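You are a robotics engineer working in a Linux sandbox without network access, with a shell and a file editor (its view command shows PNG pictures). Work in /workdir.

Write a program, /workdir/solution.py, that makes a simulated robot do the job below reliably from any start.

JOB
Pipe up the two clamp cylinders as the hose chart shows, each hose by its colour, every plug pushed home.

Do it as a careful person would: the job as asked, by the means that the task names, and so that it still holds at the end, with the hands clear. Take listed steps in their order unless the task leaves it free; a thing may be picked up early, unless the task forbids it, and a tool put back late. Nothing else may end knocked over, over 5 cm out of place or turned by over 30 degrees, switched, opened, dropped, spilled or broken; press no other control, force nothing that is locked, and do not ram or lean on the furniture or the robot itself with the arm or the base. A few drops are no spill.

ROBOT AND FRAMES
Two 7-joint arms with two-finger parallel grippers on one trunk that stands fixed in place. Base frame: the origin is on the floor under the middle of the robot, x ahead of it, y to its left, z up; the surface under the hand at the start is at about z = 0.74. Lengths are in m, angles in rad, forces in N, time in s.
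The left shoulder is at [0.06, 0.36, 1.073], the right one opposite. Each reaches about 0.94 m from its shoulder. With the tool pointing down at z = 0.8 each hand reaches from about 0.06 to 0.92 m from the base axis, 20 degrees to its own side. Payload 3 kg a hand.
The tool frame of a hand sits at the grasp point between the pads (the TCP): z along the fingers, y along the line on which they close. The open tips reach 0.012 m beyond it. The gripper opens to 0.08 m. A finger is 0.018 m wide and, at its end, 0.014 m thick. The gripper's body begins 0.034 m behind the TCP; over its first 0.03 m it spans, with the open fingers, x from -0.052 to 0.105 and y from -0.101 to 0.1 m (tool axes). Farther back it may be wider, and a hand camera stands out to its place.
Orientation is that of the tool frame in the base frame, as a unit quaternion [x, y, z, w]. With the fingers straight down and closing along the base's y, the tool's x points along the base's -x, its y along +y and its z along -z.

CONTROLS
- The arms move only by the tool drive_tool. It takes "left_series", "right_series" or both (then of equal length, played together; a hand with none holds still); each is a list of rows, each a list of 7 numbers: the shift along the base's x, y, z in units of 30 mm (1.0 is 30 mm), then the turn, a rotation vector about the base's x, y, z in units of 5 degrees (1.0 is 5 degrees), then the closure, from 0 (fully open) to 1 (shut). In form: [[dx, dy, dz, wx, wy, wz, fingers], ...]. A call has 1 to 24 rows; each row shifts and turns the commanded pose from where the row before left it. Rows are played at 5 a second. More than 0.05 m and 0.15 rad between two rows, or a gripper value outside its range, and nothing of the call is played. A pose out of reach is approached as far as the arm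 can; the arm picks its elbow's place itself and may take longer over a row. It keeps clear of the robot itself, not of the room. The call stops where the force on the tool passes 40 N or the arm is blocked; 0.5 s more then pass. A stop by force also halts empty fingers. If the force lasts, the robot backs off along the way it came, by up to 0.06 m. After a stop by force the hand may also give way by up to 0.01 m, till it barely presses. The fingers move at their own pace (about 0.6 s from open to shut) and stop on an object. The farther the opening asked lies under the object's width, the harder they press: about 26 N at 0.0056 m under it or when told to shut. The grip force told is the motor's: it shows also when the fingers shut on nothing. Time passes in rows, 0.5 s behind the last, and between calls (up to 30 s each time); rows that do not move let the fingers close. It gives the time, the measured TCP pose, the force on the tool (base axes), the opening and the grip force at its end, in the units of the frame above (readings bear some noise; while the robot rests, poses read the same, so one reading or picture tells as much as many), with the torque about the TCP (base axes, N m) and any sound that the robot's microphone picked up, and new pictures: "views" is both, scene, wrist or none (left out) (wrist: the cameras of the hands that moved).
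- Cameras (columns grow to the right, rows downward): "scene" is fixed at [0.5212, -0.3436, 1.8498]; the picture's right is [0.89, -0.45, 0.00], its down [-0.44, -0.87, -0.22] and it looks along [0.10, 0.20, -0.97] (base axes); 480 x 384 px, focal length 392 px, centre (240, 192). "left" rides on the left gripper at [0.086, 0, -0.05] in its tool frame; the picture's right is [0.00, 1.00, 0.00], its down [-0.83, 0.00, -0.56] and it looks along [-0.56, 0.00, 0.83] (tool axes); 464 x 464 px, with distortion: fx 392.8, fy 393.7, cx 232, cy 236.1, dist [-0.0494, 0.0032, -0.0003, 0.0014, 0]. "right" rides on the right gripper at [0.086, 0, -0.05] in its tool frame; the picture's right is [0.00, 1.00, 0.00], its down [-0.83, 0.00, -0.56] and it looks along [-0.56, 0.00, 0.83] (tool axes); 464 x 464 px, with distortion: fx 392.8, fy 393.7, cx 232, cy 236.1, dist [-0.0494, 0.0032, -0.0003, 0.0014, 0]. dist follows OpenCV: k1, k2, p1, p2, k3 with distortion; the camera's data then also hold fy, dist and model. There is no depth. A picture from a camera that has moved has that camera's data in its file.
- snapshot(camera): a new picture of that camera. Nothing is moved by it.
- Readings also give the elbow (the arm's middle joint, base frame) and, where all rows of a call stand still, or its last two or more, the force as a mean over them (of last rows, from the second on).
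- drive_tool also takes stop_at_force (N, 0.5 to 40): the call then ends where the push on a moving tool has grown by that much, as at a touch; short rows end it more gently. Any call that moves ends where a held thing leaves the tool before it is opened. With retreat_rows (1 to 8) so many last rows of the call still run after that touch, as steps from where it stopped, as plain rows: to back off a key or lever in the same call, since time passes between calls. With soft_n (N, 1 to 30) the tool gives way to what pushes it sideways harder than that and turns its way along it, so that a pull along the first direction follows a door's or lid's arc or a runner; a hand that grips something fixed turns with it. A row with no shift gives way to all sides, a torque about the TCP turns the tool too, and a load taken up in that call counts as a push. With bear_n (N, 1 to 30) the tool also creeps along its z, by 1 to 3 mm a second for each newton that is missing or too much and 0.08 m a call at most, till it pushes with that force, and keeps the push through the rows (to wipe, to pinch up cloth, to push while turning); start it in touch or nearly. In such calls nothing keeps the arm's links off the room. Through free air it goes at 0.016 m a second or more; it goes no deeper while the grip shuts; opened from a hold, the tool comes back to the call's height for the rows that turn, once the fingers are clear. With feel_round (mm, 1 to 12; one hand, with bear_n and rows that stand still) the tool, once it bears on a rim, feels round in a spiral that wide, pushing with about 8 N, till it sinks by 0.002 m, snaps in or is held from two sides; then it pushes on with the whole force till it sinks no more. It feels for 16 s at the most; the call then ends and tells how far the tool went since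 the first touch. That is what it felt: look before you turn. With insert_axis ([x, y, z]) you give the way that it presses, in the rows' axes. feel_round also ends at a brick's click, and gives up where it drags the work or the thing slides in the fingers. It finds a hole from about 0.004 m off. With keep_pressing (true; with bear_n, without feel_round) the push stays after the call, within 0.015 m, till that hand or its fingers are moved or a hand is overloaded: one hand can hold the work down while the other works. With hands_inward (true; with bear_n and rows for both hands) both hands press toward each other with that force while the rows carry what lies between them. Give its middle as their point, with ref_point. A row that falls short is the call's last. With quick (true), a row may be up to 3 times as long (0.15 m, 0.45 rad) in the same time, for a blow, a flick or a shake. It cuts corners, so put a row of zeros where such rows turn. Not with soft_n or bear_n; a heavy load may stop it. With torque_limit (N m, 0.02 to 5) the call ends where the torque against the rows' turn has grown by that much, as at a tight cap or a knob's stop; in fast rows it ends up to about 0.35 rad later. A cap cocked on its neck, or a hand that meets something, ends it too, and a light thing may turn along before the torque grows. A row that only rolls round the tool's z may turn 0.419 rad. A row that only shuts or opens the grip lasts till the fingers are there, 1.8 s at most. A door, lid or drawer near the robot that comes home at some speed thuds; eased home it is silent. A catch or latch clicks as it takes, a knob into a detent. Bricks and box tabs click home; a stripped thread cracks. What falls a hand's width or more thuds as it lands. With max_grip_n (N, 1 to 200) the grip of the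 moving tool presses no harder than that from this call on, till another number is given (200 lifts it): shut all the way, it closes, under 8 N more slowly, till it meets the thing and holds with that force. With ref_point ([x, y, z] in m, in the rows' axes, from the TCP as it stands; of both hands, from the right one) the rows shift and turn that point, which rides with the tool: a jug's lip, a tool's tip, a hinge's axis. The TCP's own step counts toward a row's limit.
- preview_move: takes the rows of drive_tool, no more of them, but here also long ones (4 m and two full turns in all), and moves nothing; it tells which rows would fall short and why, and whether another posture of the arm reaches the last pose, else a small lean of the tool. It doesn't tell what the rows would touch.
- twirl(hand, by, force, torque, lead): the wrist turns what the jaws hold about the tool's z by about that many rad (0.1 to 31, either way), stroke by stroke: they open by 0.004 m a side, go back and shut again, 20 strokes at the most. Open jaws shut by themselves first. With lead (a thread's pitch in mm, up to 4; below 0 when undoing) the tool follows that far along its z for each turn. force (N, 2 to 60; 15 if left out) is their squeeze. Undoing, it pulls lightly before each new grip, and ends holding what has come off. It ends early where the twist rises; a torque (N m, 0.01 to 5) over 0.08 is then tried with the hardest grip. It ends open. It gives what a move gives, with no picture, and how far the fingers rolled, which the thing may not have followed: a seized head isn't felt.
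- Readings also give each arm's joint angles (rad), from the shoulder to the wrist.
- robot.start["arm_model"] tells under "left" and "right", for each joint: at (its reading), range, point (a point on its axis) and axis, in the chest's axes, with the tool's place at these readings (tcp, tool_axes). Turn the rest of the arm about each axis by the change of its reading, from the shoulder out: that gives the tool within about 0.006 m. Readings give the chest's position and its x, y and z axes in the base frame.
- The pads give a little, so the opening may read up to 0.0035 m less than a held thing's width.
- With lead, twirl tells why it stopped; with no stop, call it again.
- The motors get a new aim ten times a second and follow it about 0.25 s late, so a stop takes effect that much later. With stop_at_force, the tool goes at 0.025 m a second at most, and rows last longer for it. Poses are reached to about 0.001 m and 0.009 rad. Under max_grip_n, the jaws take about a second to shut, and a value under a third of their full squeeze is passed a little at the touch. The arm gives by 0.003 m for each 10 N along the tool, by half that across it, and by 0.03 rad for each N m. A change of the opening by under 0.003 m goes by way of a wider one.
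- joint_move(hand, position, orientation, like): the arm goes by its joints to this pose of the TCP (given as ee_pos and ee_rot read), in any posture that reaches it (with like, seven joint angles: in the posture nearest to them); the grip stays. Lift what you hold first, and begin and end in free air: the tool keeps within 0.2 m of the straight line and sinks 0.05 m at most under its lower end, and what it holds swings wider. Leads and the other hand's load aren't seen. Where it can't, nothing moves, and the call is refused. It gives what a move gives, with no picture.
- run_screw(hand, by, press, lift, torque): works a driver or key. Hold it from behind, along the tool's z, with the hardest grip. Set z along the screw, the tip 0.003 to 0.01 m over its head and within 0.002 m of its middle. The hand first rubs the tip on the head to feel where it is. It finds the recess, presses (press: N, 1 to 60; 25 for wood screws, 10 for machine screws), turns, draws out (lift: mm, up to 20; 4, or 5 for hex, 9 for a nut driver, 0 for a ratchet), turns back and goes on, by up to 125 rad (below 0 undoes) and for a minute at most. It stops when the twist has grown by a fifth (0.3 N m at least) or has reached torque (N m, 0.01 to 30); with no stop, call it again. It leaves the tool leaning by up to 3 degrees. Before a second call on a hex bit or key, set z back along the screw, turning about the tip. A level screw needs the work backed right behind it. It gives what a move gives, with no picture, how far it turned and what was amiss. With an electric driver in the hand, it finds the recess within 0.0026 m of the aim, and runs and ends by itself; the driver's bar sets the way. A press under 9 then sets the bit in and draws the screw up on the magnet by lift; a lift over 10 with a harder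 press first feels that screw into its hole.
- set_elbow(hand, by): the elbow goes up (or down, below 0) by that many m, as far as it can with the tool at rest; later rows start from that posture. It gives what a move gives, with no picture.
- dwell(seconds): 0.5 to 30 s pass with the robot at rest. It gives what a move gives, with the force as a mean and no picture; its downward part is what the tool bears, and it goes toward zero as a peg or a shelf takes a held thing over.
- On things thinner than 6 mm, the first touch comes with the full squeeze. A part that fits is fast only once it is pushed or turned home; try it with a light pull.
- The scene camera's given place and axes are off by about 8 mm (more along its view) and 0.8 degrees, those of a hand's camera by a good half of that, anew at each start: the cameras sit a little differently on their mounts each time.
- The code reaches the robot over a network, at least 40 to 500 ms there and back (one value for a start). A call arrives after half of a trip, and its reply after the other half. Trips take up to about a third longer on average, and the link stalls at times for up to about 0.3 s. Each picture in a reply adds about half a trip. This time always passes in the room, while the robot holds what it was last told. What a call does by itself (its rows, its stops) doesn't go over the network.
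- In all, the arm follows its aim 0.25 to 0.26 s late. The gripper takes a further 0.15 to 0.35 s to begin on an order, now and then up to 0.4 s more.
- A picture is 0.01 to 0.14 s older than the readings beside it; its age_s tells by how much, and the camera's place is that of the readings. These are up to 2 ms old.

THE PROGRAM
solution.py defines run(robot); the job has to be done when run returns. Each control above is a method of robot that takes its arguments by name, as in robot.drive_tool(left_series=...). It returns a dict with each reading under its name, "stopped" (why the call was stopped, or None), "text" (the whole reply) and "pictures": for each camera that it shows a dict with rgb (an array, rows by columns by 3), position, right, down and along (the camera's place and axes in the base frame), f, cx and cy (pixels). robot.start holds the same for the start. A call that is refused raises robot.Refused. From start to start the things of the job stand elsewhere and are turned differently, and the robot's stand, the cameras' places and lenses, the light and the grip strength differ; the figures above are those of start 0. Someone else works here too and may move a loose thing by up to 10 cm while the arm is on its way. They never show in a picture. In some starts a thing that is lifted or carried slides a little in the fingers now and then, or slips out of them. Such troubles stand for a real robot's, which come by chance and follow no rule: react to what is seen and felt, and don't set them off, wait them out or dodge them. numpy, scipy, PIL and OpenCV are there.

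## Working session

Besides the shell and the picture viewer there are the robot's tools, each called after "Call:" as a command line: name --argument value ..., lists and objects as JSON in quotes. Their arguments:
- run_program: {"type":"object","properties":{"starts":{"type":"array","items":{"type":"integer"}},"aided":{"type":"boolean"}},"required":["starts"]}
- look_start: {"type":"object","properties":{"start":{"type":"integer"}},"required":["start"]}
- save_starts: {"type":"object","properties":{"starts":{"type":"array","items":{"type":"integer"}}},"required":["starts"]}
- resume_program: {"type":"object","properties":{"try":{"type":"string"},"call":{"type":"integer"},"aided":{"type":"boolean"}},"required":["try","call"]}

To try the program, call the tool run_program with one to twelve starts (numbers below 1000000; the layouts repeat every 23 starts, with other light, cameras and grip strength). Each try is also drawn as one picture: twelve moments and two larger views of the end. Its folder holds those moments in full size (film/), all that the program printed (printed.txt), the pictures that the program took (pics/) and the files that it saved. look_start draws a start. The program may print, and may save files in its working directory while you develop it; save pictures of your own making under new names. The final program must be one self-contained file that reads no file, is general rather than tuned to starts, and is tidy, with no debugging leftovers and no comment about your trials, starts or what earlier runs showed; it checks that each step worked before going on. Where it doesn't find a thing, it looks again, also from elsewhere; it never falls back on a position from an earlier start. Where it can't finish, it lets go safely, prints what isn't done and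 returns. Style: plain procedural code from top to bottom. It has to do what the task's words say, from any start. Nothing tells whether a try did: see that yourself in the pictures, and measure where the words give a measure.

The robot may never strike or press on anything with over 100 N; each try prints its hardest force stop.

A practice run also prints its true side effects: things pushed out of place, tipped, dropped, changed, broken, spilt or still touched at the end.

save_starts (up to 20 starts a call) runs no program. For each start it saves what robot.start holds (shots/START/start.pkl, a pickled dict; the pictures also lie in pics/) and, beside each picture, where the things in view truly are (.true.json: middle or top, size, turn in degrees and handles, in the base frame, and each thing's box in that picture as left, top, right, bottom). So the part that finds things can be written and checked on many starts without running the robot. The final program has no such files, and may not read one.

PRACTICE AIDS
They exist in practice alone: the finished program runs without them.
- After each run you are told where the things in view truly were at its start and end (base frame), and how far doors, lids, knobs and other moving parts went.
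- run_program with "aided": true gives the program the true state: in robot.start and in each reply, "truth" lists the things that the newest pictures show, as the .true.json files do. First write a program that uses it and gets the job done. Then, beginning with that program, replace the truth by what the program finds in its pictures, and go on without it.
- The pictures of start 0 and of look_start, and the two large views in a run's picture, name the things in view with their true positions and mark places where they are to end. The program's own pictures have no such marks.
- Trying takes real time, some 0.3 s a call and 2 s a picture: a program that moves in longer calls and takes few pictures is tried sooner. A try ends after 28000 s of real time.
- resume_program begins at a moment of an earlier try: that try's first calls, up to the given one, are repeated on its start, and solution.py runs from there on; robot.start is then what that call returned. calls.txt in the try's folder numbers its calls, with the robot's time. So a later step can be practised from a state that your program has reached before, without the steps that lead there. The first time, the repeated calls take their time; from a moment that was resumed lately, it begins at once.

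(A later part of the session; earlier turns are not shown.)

View /workdir/runs/017_start2310/film.png

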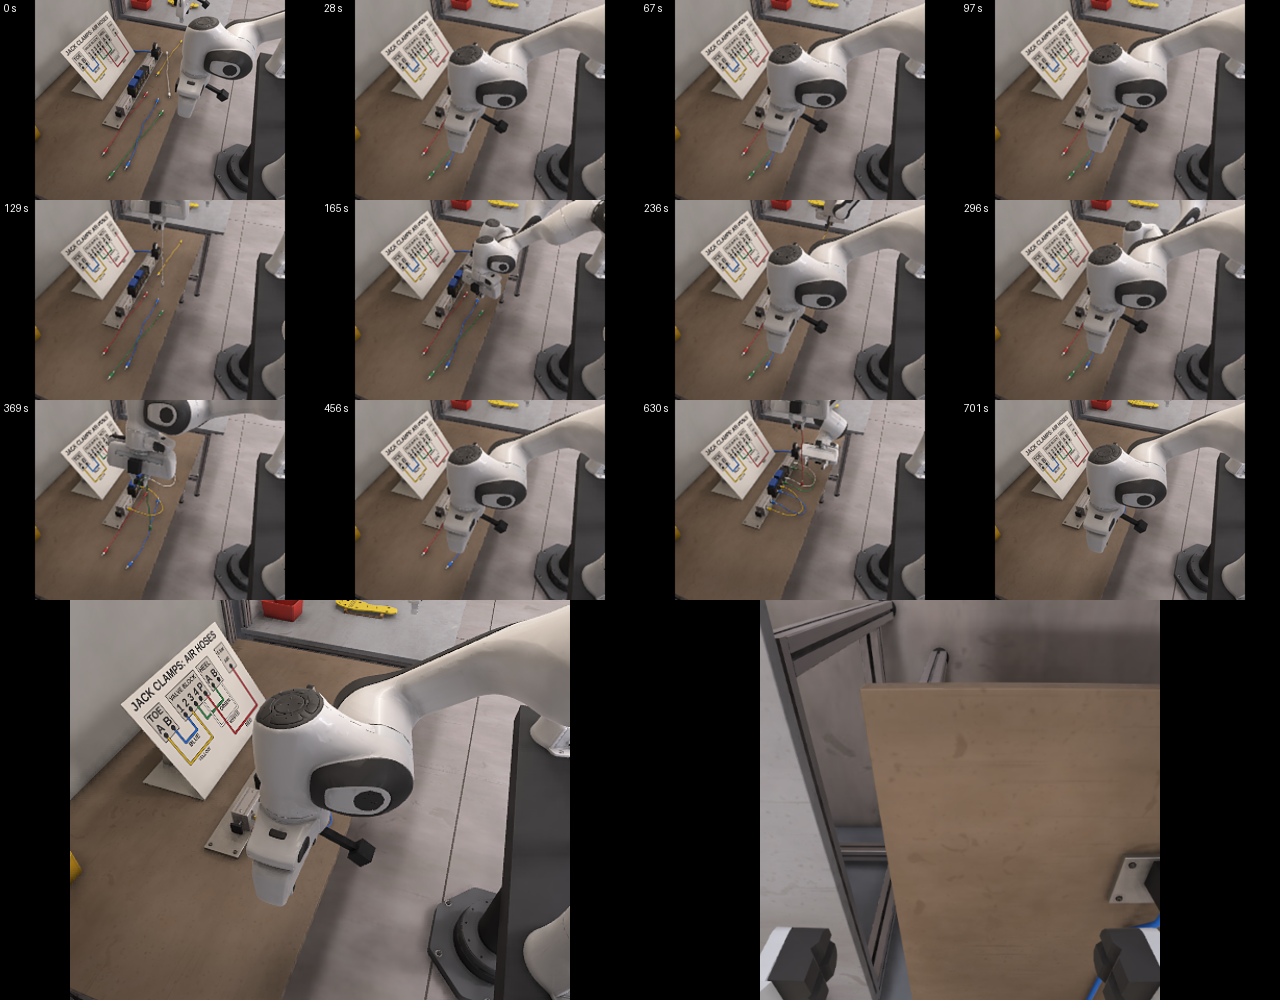

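```bash
cd /workdir/dev && cat build.sh && cat hook.py && wc -l p*.py && cat p1_head.py p2_motion.py p3_cam.py
```

```text
#!/bin/bash
cd /workdir/dev; cat p1_head.py p2_motion.py p3_cam.py p4_plug.py $(ls p5_*.py 2>/dev/null) p6_work.py "$@" hook.py > ../solution.py; python3 -c "import ast;ast.parse(open('/workdir/solution.py').read())"


# ---- dev logging
import pickle as _pk, time as _tm, traceback as _tb
LOG = []
DEV = []
def _say(*a): DEV.append(' '.join(str(x) for x in a))
TAG = ['']
class _Spy:
    def __init__(s, r): s.r = r; s.start = r.start; s.Refused = r.Refused; s.last = r.start; s.n = 0
    def __getattr__(s, name):
        f = getattr(s.r, name)
        def call(**kw):
            out = f(**kw); s.n += 1
            if 'time' in out: s.last = out
            ex = [l for l in out['text'].split('\n') if l and not l.startswith(('left_', 'right_', 'chest', 'time', 'taken', 'left joints', 'right joints'))]
            if ex and name != 'preview_move': _say('   #%d t=%s %s: %s' % (s.n, s.last['time'], name, ' | '.join(ex)[:260]))
            if out.get('pictures'):
                import sys
                fr = sys._getframe(1); st = []
                while fr and len(st) < 4: st.append(fr.f_code.co_name); fr = fr.f_back
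                c = CELL[0]
                LOG.append({'n': s.n, 'stack': st, 'pictures': out['pictures'], 'truth': out.get('truth'), 'last': {k: v for k, v in s.last.items() if k not in ('pictures', 'text', 'arm_model', 'truth')},
                            'cell': _pk.loads(_pk.dumps({k: v for k, v in c.items() if k not in ('robot', 'reply') and not k.startswith('_')}))})
            s.truth = out.get('truth') or getattr(s, 'truth', None)
            return out
        return call
CELL = [None]
_new_cell = new_cell
def new_cell(robot):
    CELL[0] = _new_cell(robot); return CELL[0]
_run = run
def run(robot):
    t0 = _tm.time()
    try:
        _run(_Spy(robot))
    except Exception:
        _say(_tb.format_exc()); print('CRASH', _tb.format_exc().strip().split('\n')[-1][:150])
    _pk.dump(LOG, open('log.pkl', 'wb'))
    open('dev.txt', 'w').write('\n'.join(DEV) + '\n')
    print('real s', round(_tm.time() - t0), 'pics', len(LOG))
def _true(colour):
    out = []
    for t in getattr(CELL[0]['robot'], 'truth', None) or []:
        if t['name'] == colour + ' plug':
            h = np.radians(t['yaw'] + 90); e = np.radians(t['tilt'] - 90)
            a = np.array([np.cos(h) * np.cos(e), np.sin(h) * np.cos(e), np.sin(e)])
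            out.append((np.array(t['centre']) - 0.005 * a, a))
    return out
def _f(x):
    if isinstance(x, dict): return {k: _f(v) for k, v in x.items()}
    if isinstance(x, tuple): return tuple(_f(v) for v in x)
    if isinstance(x, (np.ndarray, float, np.floating)): return np.round(x, 4).tolist()
    if isinstance(x, np.generic): return x.item()
    return x
def note(tag, *a):
    r = CELL[0]['robot']
    head = '#%d t=%s %s' % (r.n, r.last['time'], tag)
    if len(a) == 4 and isinstance(a[0], str) and isinstance(a[1], str) and a[0] in HANDS and a[1] in COLOURS:
        hand, colour, plug, q = a
        T = _true(colour); pose = tool_pose(CELL[0], hand)
        show = (lambda p: in_tool(pose, p)) if tag in ('held', 'believed') else (lambda p: p)
        p = show(plug)
        s = '%s %s q=%.2f c=%s a=%s' % (hand, colour, q, np.round(p[0] * 1000, 1), np.round(np.degrees(np.arcsin(p[1]))))
        if T:
            t = show(min(T, key=lambda t: np.linalg.norm(t[0] - plug[0])))
            s += '  ERR %s ang %s' % (np.round((p[0] - t[0]) * 1000, 1), np.round(np.degrees(p[1] - t[1])))
        _say(head, s)
    else:
        _say(head, *[_f(x) for x in a])
_note = note
def note(*a):
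    try: _note(*a)
    except Exception as e: _say('note failed', a[0], e)
   48 p1_head.py
  152 p2_motion.py
  181 p3_cam.py
  106 p4_plug.py
   53 p5_chart.py
   54 p5_edge.py
  507 p6_work.py
 1101 total
"""Pipe up the two clamp cylinders as the hose chart shows.

The hand cameras find the ports, and are calibrated on them, and read the chart.
Each hose is then lifted by one plug, the other hand takes the plug that hangs
down, and the two plugs are pushed home one after the other and tried with a pull.

Lengths are in metres. A hand's attitude is (yaw, pitch, roll) in degrees: yaw is
the heading of a plug held in it, pitch leans the fingers toward that heading, and
roll turns the hand about the plug.
"""
import time

import cv2
import numpy as np
from scipy.optimize import differential_evolution, least_squares
from scipy.spatial.transform import Rotation

HANDS = ("left", "right")
SIDE = {"left": 1, "right": -1}
OTHER = {"left": "right", "right": "left"}
UP = np.array([0.0, 0.0, 1.0])
COLOURS = ("yellow", "blue", "green", "white", "red")

# The rail. Its frame sits on port 3: x into the ports, y to the left, z up.
PORTS = {"TOE A": 0.192, "TOE B": 0.148, "1": 0.070, "2": 0.035, "3": 0.0, "4": -0.035,
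         "P": -0.070, "HEEL A": -0.128, "HEEL B": -0.172, "AIR": -0.275}
PORT_HEIGHT = 0.044
RING_RADIUS = 0.0078
RAIL_BOXES = np.array([[[0.0, -0.305, -0.044], [0.06, 0.25, 0.028]],       # blocks
                       [[0.0, -0.06, -0.044], [0.06, 0.085, 0.045]],       # solenoids
                       [[0.0, -0.295, -0.044], [0.06, -0.255, 0.068]],     # gauge
                       [[-0.014, -0.34, -0.044], [0.075, 0.29, -0.033]]])  # base plate

# Its edges as seen from behind: arcs (along, radius, from and to in degrees) and side lines.
EDGE_ARCS = [(-0.0082, 0.007, 75, 140), (-0.0082, 0.007, -140, -75), (-0.0095, 0.0064, -70, 70),
             (0.0092, 0.007, -65, 65), (0.0182, 0.0069, -60, 60), (-0.0095, 0.0045, -90, 90),
             (-0.0177, 0.0035, -120, 120), (-0.0177, 0.002, -80, 80)]
EDGE_SIDES = [((-0.0082, 0.007), (0.0175, 0.007)), ((-0.0177, 0.0035), (-0.0095, 0.0045)),
              ((-0.024, 0.002), (-0.0177, 0.002))]
EDGE_LEVEL = 0.4
PULL = 0.02
TIP = 0.0275
SPAN = 0.37    # from sleeve to sleeve of a straight hose
LEAN = 18      # how far the fingers lean over the plug that they hold
CARRY = 6      # and how far while both hands hold a hose, to keep the wrists apart
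VANTAGES = ((0.145, 0.0), (0.21, 0.1), (0.1, -0.1))    # back from the rail and aside, to look the bench over
BENCH_COLOUR = np.array([0.518, 0.44, 0.377])


# ---------------------------------------------------------------- moving

def unit(v):
    return np.asarray(v, float) / np.linalg.norm(v)


def attitude(angles):
    """The tool's rotation for (yaw, pitch, roll)."""
    yaw, pitch, roll = angles
    return Rotation.from_euler("ZXY", [yaw, roll, 180 - pitch], degrees=True)


def tool_pose(cell, hand):
    reply = cell["reply"]
    return np.array(reply[hand + "_ee_pos"]), Rotation.from_quat(reply[hand + "_ee_rot"])


def opening(cell, hand):
    return cell["reply"][hand + "_width"]


def holding(cell, hand):
    """Whether the fingers are shut on something as thick as a plug's sleeve."""
    return cell["grip"][hand] == 1 and 0.011 < opening(cell, hand) < 0.0155


def drive(cell, rows, **options):
    """Play rows for one or both hands, in as many calls as they need."""
    count = max(len(r) for r in rows.values())
    for first in range(0, count, 24):
        series = {hand + "_series": r[first:first + 24] for hand, r in rows.items()}
        cell["reply"] = cell["robot"].drive_tool(**series, **options)
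        if cell["reply"]["stopped"]:
            take_bearings(cell, *rows)
            return False
    return True


def take_bearings(cell, *hands):
    """Let the next moves start from where the hands are, not from where they were sent."""
    for hand in hands:
        cell["aim"][hand] = tool_pose(cell, hand)
        cell["angles"][hand] = angles_near(cell["aim"][hand][1], cell["angles"][hand])


def angles_near(rotation, guess):
    """The (yaw, pitch, roll) of a rotation, with the yaw unwrapped toward a guess."""
    yaw, roll, tilt = rotation.as_euler("ZXY", degrees=True)
    yaw = guess[0] + (yaw - guess[0] + 180) % 360 - 180
    return np.array([yaw, (360 - tilt) % 360 - 180, roll])


def path_rows(cell, hand, places, angles):
    """Rows that take the commanded pose through the given places and attitudes."""
    place, turn = cell["aim"][hand]
    rows = []
    for p, a in zip(places, angles):
        rotation = attitude(a)
        step = np.degrees((rotation * turn.inv()).as_rotvec()) / 5
        rows.append([*((p - place) / 0.03), *step, cell["grip"][hand]])
        place, turn = p, rotation
    return [[float(v) for v in row] for row in rows]


def move(cell, ways, speed=0.2, ease=0, **options):
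    """Move hands through their (place, angles) waypoints together; True if they got there.

    With ease, the way is taken in that many rows that start and end gently, so that
    a hanging plug is not set swinging.
    """
    knots = {hand: np.array([[*cell["aim"][hand][0], *cell["angles"][hand]]]
                            + [[*p, *a] for p, a in way], float) for hand, way in ways.items()}
    steps = np.array([np.diff(k, axis=0) for k in knots.values()])
    need = np.maximum(np.linalg.norm(steps[..., :3], axis=2) / (speed / 5),
                      np.abs(steps[..., 3:]).sum(axis=2) / 7.5).max(axis=0)
    marks = np.r_[0, np.cumsum(np.maximum(np.ceil(need), 1))]
    times = np.arange(1, marks[-1] + 1)
    if ease:
        count = max(ease, 2 * int(marks[-1]))
        phase = np.arange(1, count + 1) / count
        times = marks[-1] * (phase - np.sin(2 * np.pi * phase) / (2 * np.pi))
    rows = {}
    for hand, k in knots.items():
        path = np.array([np.interp(times, marks, column) for column in k.T]).T
        rows[hand] = path_rows(cell, hand, path[:, :3], path[:, 3:])
        cell["aim"][hand] = (k[-1, :3], attitude(k[-1, 3:]))
        cell["angles"][hand] = k[-1, 3:]
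    if not drive(cell, rows, **options):
        return False
    short = [hand for hand, k in knots.items() if np.linalg.norm(tool_pose(cell, hand)[0] - k[-1, :3]) > 0.008]
    take_bearings(cell, *short)
    return not short


def go(cell, hand, place, angles=None, **options):
    angles = cell["angles"][hand] if angles is None else angles
    return move(cell, {hand: [(place, angles)]}, **options)


def shift(cell, hand, by, **options):
    return go(cell, hand, cell["aim"][hand][0] + by, **options)


def settle(cell, hand, place, angles):
    """Go to a pose and take up what the arm is left short of it."""
    for _ in range(3):
        if not go(cell, hand, place, angles):
            return False
        take_bearings(cell, hand)
        if np.linalg.norm(cell["aim"][hand][0] - place) < 0.0006:
            break
    return True


def in_reach(cell, hand, place, angles):
    """Whether the straight way to a pose is in reach."""
    places = np.linspace(cell["aim"][hand][0], place, 9)[1:]
    rows = path_rows(cell, hand, places, np.linspace(cell["angles"][hand], angles, 9)[1:])
    return "every row is in reach" in cell["robot"].preview_move(**{hand + "_series": rows})["text"].lower()


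def set_grip(cell, hand, width):
    """Open the fingers to a width, or shut them with 0."""
    cell["grip"][hand] = 1 - width / 0.08
    drive(cell, {hand: [[0, 0, 0, 0, 0, 0, cell["grip"][hand]]]})


def wait(cell, seconds):
    cell["reply"] = cell["robot"].dwell(seconds=seconds)


def park(cell, *hands):
    """Open the hands on their way up and out to their own sides, and unwind an arm that got twisted."""
    ways = {}
    for hand in hands:
        place = cell["aim"][hand][0]
        above = np.array([place[0], place[1], max(place[2], 0.95)])
        ways[hand] = [(above, cell["angles"][hand]), ([0.55, 0.48 * SIDE[hand], 1.02], (0, 0, 0))]
    move(cell, ways)
    for hand in hands:
        posture = cell["posture"][hand]
        if np.abs(np.subtract(cell["reply"][hand + "_joint angles"], posture)).max() > 0.9:
            note("unwind", hand, cell["reply"][hand + "_joint angles"])
            try:
                cell["reply"] = cell["robot"].joint_move(hand=hand, position=ways[hand][-1][0], like=list(posture),
                                                         orientation=attitude((0, 0, 0)).as_quat().tolist())
            except cell["robot"].Refused:
                continue
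            take_bearings(cell, hand)
        if cell["grip"][hand] > 0:
            set_grip(cell, hand, 0.08)

# ---------------------------------------------------------------- cameras

def look(cell, hand):
    """A new picture from a hand's camera, with its mount's correction applied."""
    picture = cell["robot"].snapshot(camera=hand)["pictures"][hand]
    axes = np.array([picture["right"], picture["down"], picture["along"]]).T
    view = {"hand": hand, "rgb": picture["rgb"], "dist": np.array(picture["dist"], float),
            "lens": np.array([[picture["f"], 0, picture["cx"]],
                              [0, picture["fy"], picture["cy"]], [0, 0, 1.0]]),
            "told": (np.array(picture["position"]), Rotation.from_matrix(axes).as_matrix())}
    return mounted(view, cell["mount"][hand])


def mounted(view, mount):
    place, axes = view["told"]
    return dict(view, place=place + axes @ mount[:3],
                axes=axes @ Rotation.from_rotvec(mount[3:]).as_matrix())


def project(view, points):
    """Pixels of base-frame points; points beside or behind the camera land far outside."""
    q = (np.asarray(points) - view["place"]) @ view["axes"]
    xy = np.clip(q[..., :2] / np.maximum(q[..., 2:], 1e-4), -1.5, 1.5)
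    x, y = xy[..., 0], xy[..., 1]
    k1, k2, p1, p2 = view["dist"][:4]
    r2 = x * x + y * y
    radial = 1 + k1 * r2 + k2 * r2 * r2
    bent = np.stack([x * radial + 2 * p1 * x * y + p2 * (r2 + 2 * x * x),
                     y * radial + p1 * (r2 + 2 * y * y) + 2 * p2 * x * y], axis=-1)
    return bent * np.diag(view["lens"])[:2] + view["lens"][:2, 2]


def rays(view, pixels):
    pixels = np.array(pixels, float).reshape(-1, 1, 2)
    flat = cv2.undistortPoints(pixels, view["lens"], view["dist"])[:, 0]
    return np.c_[flat, np.ones(len(flat))] @ view["axes"].T


def on_level(view, pixels, height):
    """Where the rays through pixels meet a level plane."""
    d = rays(view, pixels)
    return view["place"] + d * ((height - view["place"][2]) / np.minimum(d[:, 2:], -1e-3))


# ---------------------------------------------------------------- the rail

def rail_axes(rail):
    return Rotation.from_euler("z", rail[3]).as_matrix()


def from_rail(rail, points):
    return rail[:3] + np.asarray(points, float) @ rail_axes(rail).T


def to_rail(rail, points):
    return (np.asarray(points) - rail[:3]) @ rail_axes(rail)


def port_places(rail):
    return from_rail(rail, [[0, y, 0] for y in PORTS.values()])


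def find_rings(view):
    """Pixel centres of the brass rings: yellowish ellipses with a hole."""
    big = cv2.resize(view["rgb"].astype(np.float32), None, fx=3, fy=3, interpolation=cv2.INTER_CUBIC)
    brass = cv2.GaussianBlur((big[..., 0] + big[..., 1]) / 2 - big[..., 2], (0, 0), 1.5)
    groups = []
    for level in range(12, 100, 7):
        contours, tree = cv2.findContours((brass > level).astype(np.uint8),
                                          cv2.RETR_CCOMP, cv2.CHAIN_APPROX_NONE)
        for contour, links in zip(contours, tree[0] if contours else []):
            if links[3] >= 0 or links[2] < 0 or not 60 < len(contour) < 900:
                continue
            centre, size, _ = cv2.fitEllipse(contour)
            fill = cv2.contourArea(contour) / (np.pi * size[0] * size[1] / 4)
            inside = contour.min() > 2 and contour.max() < len(brass) - 3
            if inside and abs(fill - 1) < 0.02 and min(size) > 0.4 * max(size):
                centre = (np.array(centre) + 0.5) / 3 - 0.5
                group = next((g for g in groups if np.linalg.norm(g[0] - centre) < 4), None)
                if group is None:
                    groups.append([centre])
                else:
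                    group.append(centre)
    return np.array([np.median(g, axis=0) for g in groups if len(g) > 1]).reshape(-1, 2)


def match_ports(points):
    """The rail pose that puts the most ports on the given ring places, and their number."""
    best = (0, None)
    for point in points:
        for y in PORTS.values():
            for yaw in np.radians(np.arange(-20, 20.1, 1.0)):
                rail = np.array([point[0] + y * np.sin(yaw), point[1] - y * np.cos(yaw), point[2], yaw])
                gaps = np.linalg.norm(port_places(rail)[:, None] - points, axis=2).min(axis=1)
                score = np.exp(-(gaps / 0.012) ** 2).sum()
                if score > best[0]:
                    best = (score, rail)
    return best


def ring_pixels(view, rail):
    """Where the middles of the rings' outlines fall in a picture."""
    angle = np.linspace(0, 2 * np.pi, 32, endpoint=False)
    circle = RING_RADIUS * np.c_[0 * angle, np.cos(angle), np.sin(angle)] @ rail_axes(rail).T
    outline = project(view, port_places(rail)[:, None] + circle)
    return (outline.min(axis=1) + outline.max(axis=1)) / 2


def ring_sightings(view, rail, within):
    """(port index, pixel) for each ring seen within a distance of where a port should be."""
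    expected = ring_pixels(view, rail)
    depth = np.linalg.norm(port_places(rail) - view["place"], axis=1)
    sightings = []
    for pixel in view["rings"]:
        gaps = np.linalg.norm(expected - pixel, axis=1) * depth / view["lens"][0, 0]
        if gaps.min() < within:
            sightings.append((int(gaps.argmin()), pixel))
    return sightings


def adjust(cell, views, within):
    """Fit the rail's pose and both camera mounts to the rings; gives the misses in pixels."""
    seen = [(v, ring_sightings(mounted(v, cell["mount"][v["hand"]]), cell["rail"], within)) for v in views]
    seen = [(v, [k for k, _ in s], np.array([p for _, p in s])) for v, s in seen if s]
    slack = np.tile([0.005, 0.005, 0.012, 0.012, 0.012, 0.012], 2)

    def misses(x):
        mounts = dict(zip(HANDS, x[4:].reshape(2, 6)))
        parts = [(ring_pixels(mounted(v, mounts[v["hand"]]), x[:4])[k] - p).ravel() for v, k, p in seen]
        return np.concatenate(parts + [0.5 * x[4:] / slack])

    start = np.r_[cell["rail"], cell["mount"]["left"], cell["mount"]["right"]]
    fit = least_squares(misses, start, loss="soft_l1", f_scale=0.7, x_scale=0.001)
    cell["rail"] = fit.x[:4]
    cell["mount"] = dict(zip(HANDS, fit.x[4:].reshape(2, 6)))
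    return np.linalg.norm(fit.fun[:-12].reshape(-1, 2), axis=1)


def aim_camera(target, distance, angles):
    """The tool place that has a target in the middle of the hand's picture."""
    eye = np.array([0.086, 0, -0.05]) + distance * np.array([-0.56, 0, 0.83])
    return np.asarray(target) - attitude(angles).apply(eye)


def find_rail(cell):
    """Find the ports from above, then measure them and the camera mounts from close by."""
    views = []
    for x, y, z in ((0.62, 0.17, 0.96), (0.66, 0.25, 0.93), (0.54, 0.16, 0.95), (0.66, 0.36, 0.97)):
        move(cell, {hand: [([x, y * SIDE[hand], z], (0, 8, 0))] for hand in HANDS})
        for hand in HANDS:
            view = look(cell, hand)
            views.append(dict(view, rings=find_rings(view)))
        points = [on_level(v, v["rings"], cell["table"] + PORT_HEIGHT) for v in views if len(v["rings"])]
        score, cell["rail"] = match_ports(np.concatenate(points)) if points else (0, None)
        if score > 6.5:
            break
    else:
        return False
    adjust(cell, views, 0.016)
    for hand in HANDS:
        park(cell, OTHER[hand])
        side = SIDE[hand]
        for along, distance, angles in ((0.08, 0.21, (0, -8, 0)), (0.13, 0.19, (-35, 12, 0)),
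                                        (0.10, 0.17, (0, 32, 0)), (0.03, 0.17, (35, 12, 0)),
                                        (0.06, 0.21, (0, 5, -24)), (0.13, 0.21, (0, 5, 24)),
                                        (0.05, 0.15, (0, 15, 0)), (0.16, 0.15, (0, 15, 0))):
            angles = np.array(angles) * [side, 1, side]
            target = from_rail(cell["rail"], [0, side * along - 0.02, 0])
            place = aim_camera(target, distance, angles)
            place[2] = max(place[2], cell["table"] + 0.145)
            go(cell, hand, place, angles)
            view = look(cell, hand)
            views.append(dict(view, rings=find_rings(view)))
        adjust(cell, views, 0.014)
        park(cell, hand)
    misses = adjust(cell, views, 0.004)
    cell["table"] = cell["rail"][2] - PORT_HEIGHT
    learn_white(cell, views)
    return len(misses) >= 40 and np.median(misses) < 1.5
```

```bash
cd /workdir/dev && cat p4_plug.py p5_chart.py p5_edge.py
```

```text
# ---------------------------------------------------------------- seeing plugs

def sample(view, image, points):
    """An image's values at a 2-D array of base-frame points; 0 outside the picture."""
    pixels = project(view, points).astype(np.float32)
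    return cv2.remap(image, pixels[..., 0], pixels[..., 1], cv2.INTER_LINEAR)


def learn_white(cell, views):
    """Take each camera's white from how it shows the bench top in front of the rail."""
    x, y = np.meshgrid(np.arange(-0.16, -0.03, 0.004), np.arange(-0.5, 0.5, 0.004))
    points = from_rail(cell["rail"], np.dstack([x, y, 0 * x - PORT_HEIGHT]))
    for hand in HANDS:
        seen = np.concatenate([sample(v, v["rgb"], points).reshape(-1, 3) for v in views if v["hand"] == hand])
        cell["white"][hand] = np.median(seen[seen.min(axis=1) > 0], axis=0) / BENCH_COLOUR


def colour_map(cell, view, colour):
    """How surely, from 0 to 1, each pixel has a hose's colour; white may be bright, or grey in shade."""
    r, g, b = cv2.split((view["rgb"] / cell["white"][view["hand"]]).astype(np.float32))
    most, least = np.maximum(np.maximum(r, g), b), np.minimum(np.minimum(r, g), b)
    if colour == "white":
        pale = least / (most + 0.01)
        return np.clip(np.maximum(np.minimum((least - 0.53) / 0.3, (pale - 0.7) / 0.12),
                                  np.minimum((least - 0.33) / 0.15, (pale - 0.83) / 0.07)), 0, 1)
    excess, low, high = {"red": (r - np.maximum(g, b), 0.25, 0.5),
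                         "yellow": (np.minimum(r, g) - b, 0.22, 0.48),
                         "green": (g - np.maximum(r, b), 0.02, 0.24),
                         "blue": (b - np.maximum(r, g), 0.1, 0.33)}[colour]
    return np.clip((excess / (most + 0.06) - low) / (high - low), 0, 1)


def spot_plugs(shade):
    """(score, (row, column), direction) of the plugs in a flat colour map of 1 mm pixels."""
    thick = cv2.GaussianBlur(shade, (0, 0), 4.0) - cv2.GaussianBlur(shade, (0, 0), 12.0)
    peaks = np.argwhere((thick > 0.33) & (thick == cv2.dilate(thick, np.ones((21, 21)))))
    along, aside = np.meshgrid(np.arange(-42, 40), np.arange(-12, 13))
    wide = np.abs(aside)
    zones = (((np.abs(along) <= 7) & (wide >= 3) & (wide <= 5), 1.0),
             ((np.abs(along) <= 16) & (wide > 8), -1.0),
             ((along < -12) & (along > -24) & (wide > 4) & (wide < 8), -0.5),
             ((along > 28) & (wide < 8), -1.0),
             ((along < -20) & (wide <= 2), 0.3))
    pattern = sum(zone * weight / zone.sum() for zone, weight in zones)
    spots = []
    for peak in peaks[np.argsort(-thick[tuple(peaks.T)])][:60]:
        options = []
        for angle in np.radians(np.arange(0, 360, 5)):
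            cos, sin = np.cos(angle), np.sin(angle)
            rows, columns = peak[0] + along * cos - aside * sin, peak[1] + along * sin + aside * cos
            patch = cv2.remap(shade, columns.astype(np.float32), rows.astype(np.float32), cv2.INTER_LINEAR)
            options.append(((patch * pattern).sum() - 0.3, tuple(peak), (cos, sin)))
        best = max(options)
        if best[0] > 0.45 and all(np.hypot(*(peak - s[1])) > 12 for s in spots):
            spots.append(best)
    return sorted(spots, reverse=True)


def search_plane(cell, view, colour, middle, axes, reach):
    """The plugs that a picture shows on a plane through a point, the nearest first."""
    steps = np.arange(-reach - 0.04, reach + 0.04, 0.001)
    points = middle + steps[:, None, None] * axes[0] + steps[None, :, None] * axes[1]
    spots = spot_plugs(sample(view, colour_map(cell, view, colour), points))
    plugs = [(points[at], np.array(direction) @ axes) for _, at, direction in spots]
    return sorted((p for p in plugs if np.linalg.norm(p[0] - middle) < reach),
                  key=lambda p: np.linalg.norm(p[0] - middle))


def hide_rail(cell, view, shade, colour):
    """A colour map without the rail, whose rings, solenoids and bare metal look like plugs."""
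    shade = shade.copy()
    for box in RAIL_BOXES if colour == "white" else RAIL_BOXES[:-1]:
        edge = np.linspace(box[0], box[1], 12)
        corners = [[x, y, z] for x in box[:, 0] for y in edge[:, 1] for z in box[:, 2]]
        pixels = project(view, from_rail(cell["rail"], corners))
        cv2.fillConvexPoly(shade, cv2.convexHull(np.round(pixels).astype(np.int32)), 0)
    return shade


def bench_maps(cell, views):
    """Points on the bench, 1 mm apart, and each colour's map there from the best placed picture."""
    x, y = np.meshgrid(np.arange(-0.27, 0.2, 0.001), np.arange(-0.75, 0.75, 0.001), indexing="ij")
    points = from_rail(cell["rail"], np.dstack([x, y, 0 * x + 0.007 - PORT_HEIGHT]))
    maps = {colour: np.zeros(x.shape, np.float32) for colour in COLOURS}
    best = np.zeros(x.shape, np.float32)
    for view in views:
        rows, columns = np.indices(view["rgb"].shape[:2], dtype=np.float32)
        aside = np.abs(columns / columns.max() - 0.5)
        worth = sample(view, np.where((rows > 0.74 * rows.max()) & (aside > 0.26), 0, 0.5 - aside), points)
        for colour in COLOURS:
            shade = hide_rail(cell, view, colour_map(cell, view, colour), colour)
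            maps[colour] = np.where(worth > best, sample(view, shade, points), maps[colour])
        best = np.maximum(best, worth)
    return points, maps


def in_tool(pose, plug):
    place, turn = pose
    return turn.inv().apply(plug[0] - place), turn.inv().apply(plug[1])


def in_base(pose, plug):
    place, turn = pose
    return place + turn.apply(plug[0]), turn.apply(plug[1])


# ---------------------------------------------------------------- the chart

def chart_dots(cell, view):
    """The pixels of the chart's row of dots, which are spaced like the ports, or None."""
    light = cv2.GaussianBlur(view["rgb"].max(axis=2).astype(np.float32), (0, 0), 0.8)
    paper = cv2.morphologyEx(light, cv2.MORPH_CLOSE, np.ones((21, 21)))
    dark = cv2.erode(1 - light / (paper + 1), cv2.getStructuringElement(cv2.MORPH_ELLIPSE, (5, 5)))
    dark = hide_rail(cell, view, cv2.GaussianBlur(dark * (paper > np.median(paper) / 2), (0, 0), 1.2), "white")
    peaks = np.argwhere((dark > 0.25) & (dark == cv2.dilate(dark, np.ones((9, 9)))))
    peaks = peaks[np.argsort(-dark[tuple(peaks.T)])][:50, ::-1]
    y = np.array(list(PORTS.values()))
    share = (y - y[0]) / (y[-1] - y[0])
    slant = np.linspace(0.6, 1.6, 51)[:, None]
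    share = (share * slant / (1 - share + share * slant))[..., None]
    best = (0.2, None)
    for first in peaks:
        for last in peaks[(first - peaks) @ (view["axes"].T @ [0, 1, 0])[:2] > 120]:
            rows = (first + share * (last - first)).astype(np.float32)
            weakest = cv2.remap(dark, rows[..., 0], rows[..., 1], cv2.INTER_LINEAR).min(axis=1)
            if weakest.max() > best[0]:
                best = (weakest.max(), rows[weakest.argmax()])
    return best[1]


def chart_colours(cell, view, dots):
    """The colour of the line that runs down from each dot; a line with no hue is white."""
    right = (dots[-1] - dots[0]) / 100
    down = np.array([-right[1], right[0]])
    aside, below = np.meshgrid(np.linspace(-3, 3, 19), np.linspace(4, 8, 9))
    hued = [colour for colour in COLOURS if colour != "white"]
    maps = [colour_map(cell, view, colour) for colour in hued]
    colours = []
    for dot in dots:
        pixels = (dot + aside[..., None] * right + below[..., None] * down).astype(np.float32)
        shares = [cv2.remap(m, pixels[..., 0], pixels[..., 1], cv2.INTER_LINEAR).max(axis=1).mean() for m in maps]
        colours.append(hued[np.argmax(shares)] if max(shares) > 0.35 else "white")
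    return colours


def read_chart(cell):
    """The two ports of each colour, from the chart behind the rail, or None."""
    for hand, y, angles in (("left", 0.08, (0, 40, 0)), ("left", 0.16, (0, 45, 0)), ("right", 0.02, (0, 45, 0)),
                            ("right", -0.1, (0, 40, 0)), ("left", 0.2, (20, 40, 0)), ("right", -0.15, (-20, 40, 0))):
        go(cell, hand, cell["rail"][:3] + [-0.105, y, 0.215], angles)
        view = look(cell, hand)
        park(cell, hand)
        dots = chart_dots(cell, view)
        colours = [] if dots is None else chart_colours(cell, view, dots)
        if all(colours.count(colour) == 2 for colour in COLOURS):
            return {colour: [port for port, c in zip(PORTS, colours) if c == colour] for colour in COLOURS}
    return None


def plug_edges():
    """Short pieces of the edges that a plug shows from behind, as (along, toward the camera, aside)."""
    lines = []
    for along, radius, first, last in EDGE_ARCS:
        angle = np.radians(np.linspace(first, last, int((last - first) * radius / 0.09) + 2))
        lines.append(np.c_[0 * angle + along, radius * np.cos(angle), radius * np.sin(angle)])
    for start, end in EDGE_SIDES:
        along, radius = np.linspace(start, end, int((end[0] - start[0]) / 0.0025) + 2).T
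        lines += [np.c_[along, 0.1 * radius, sign * radius] for sign in (-1, 1)]
    return np.concatenate([np.stack([line[:-1], line[1:]], axis=1) for line in lines])


def edge_map(view):
    """For each pixel, the products xx, xy, yy of the picture's slopes, summed over the colours."""
    image = cv2.GaussianBlur(np.sqrt(view["rgb"].astype(np.float32) + 4), (0, 0), 0.8)
    x, y = (cv2.Sobel(image, cv2.CV_32F, *order, scale=1 / 8) for order in ((1, 0), (0, 1)))
    return np.dstack([(x * x).sum(axis=2), (x * y).sum(axis=2), (y * y).sum(axis=2)])


def edge_support(view, slopes, centres, axes):
    """For each of many poses of a plug, how well the picture's edges bear it out, from 0 to 1."""
    aside = np.cross(axes, view["place"] - centres)
    aside /= np.linalg.norm(aside, axis=1, keepdims=True)
    frames = np.stack([axes, np.cross(aside, axes), aside], axis=1)
    ends = project(view, centres[:, None] + plug_edges().reshape(-1, 3) @ frames).astype(np.float32)
    middle, run = (ends[:, ::2] + ends[:, 1::2]) / 2, ends[:, 1::2] - ends[:, ::2]
    x, y = np.moveaxis(run / (np.linalg.norm(run, axis=2, keepdims=True) + 1e-6), 2, 0)
    xx, xy, yy = np.moveaxis(cv2.remap(slopes, middle[..., 0], middle[..., 1], cv2.INTER_LINEAR), 2, 0)
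    along = np.maximum(xx * x * x + 2 * xy * x * y + yy * y * y, 0)
    strength = np.maximum(np.sqrt(np.maximum(xx + yy - along, 0)) - 1.5 * np.sqrt(along), 0)
    return (strength / (strength + EDGE_LEVEL)).mean(axis=1)


def trace_plug(views, guess, frame, slack):
    """Fit a plug's edges to pictures that show it from behind; gives the plug and its support.

    The search covers the slack round the guess: along the frame's three axes, and in
    the plug's lean toward the frame's second and third axis.
    """
    maps, slack = [edge_map(view) for view in views], np.array(slack)

    def posed(x):
        axes = guess[1] + (x[3:].T * slack[3:]) @ frame[1:]
        return guess[0] + (x[:3].T * slack[:3]) @ frame, axes / np.linalg.norm(axes, axis=-1, keepdims=True)

    def support(x):
        return np.mean([edge_support(v, m, *posed(x)) for v, m in zip(views, maps)], axis=0)

    fit = differential_evolution(lambda x: PULL * (x * x).sum(axis=0) - support(x), [(-1, 1)] * 5, x0=np.zeros(5),
                                 strategy="rand1bin", popsize=40, maxiter=80, recombination=0.9, mutation=(0.3, 0.8), tol=0.003,
                                 seed=0, polish=False, vectorized=True, updating="deferred")
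    return posed(fit.x), support(fit.x[:, None])[0]
```

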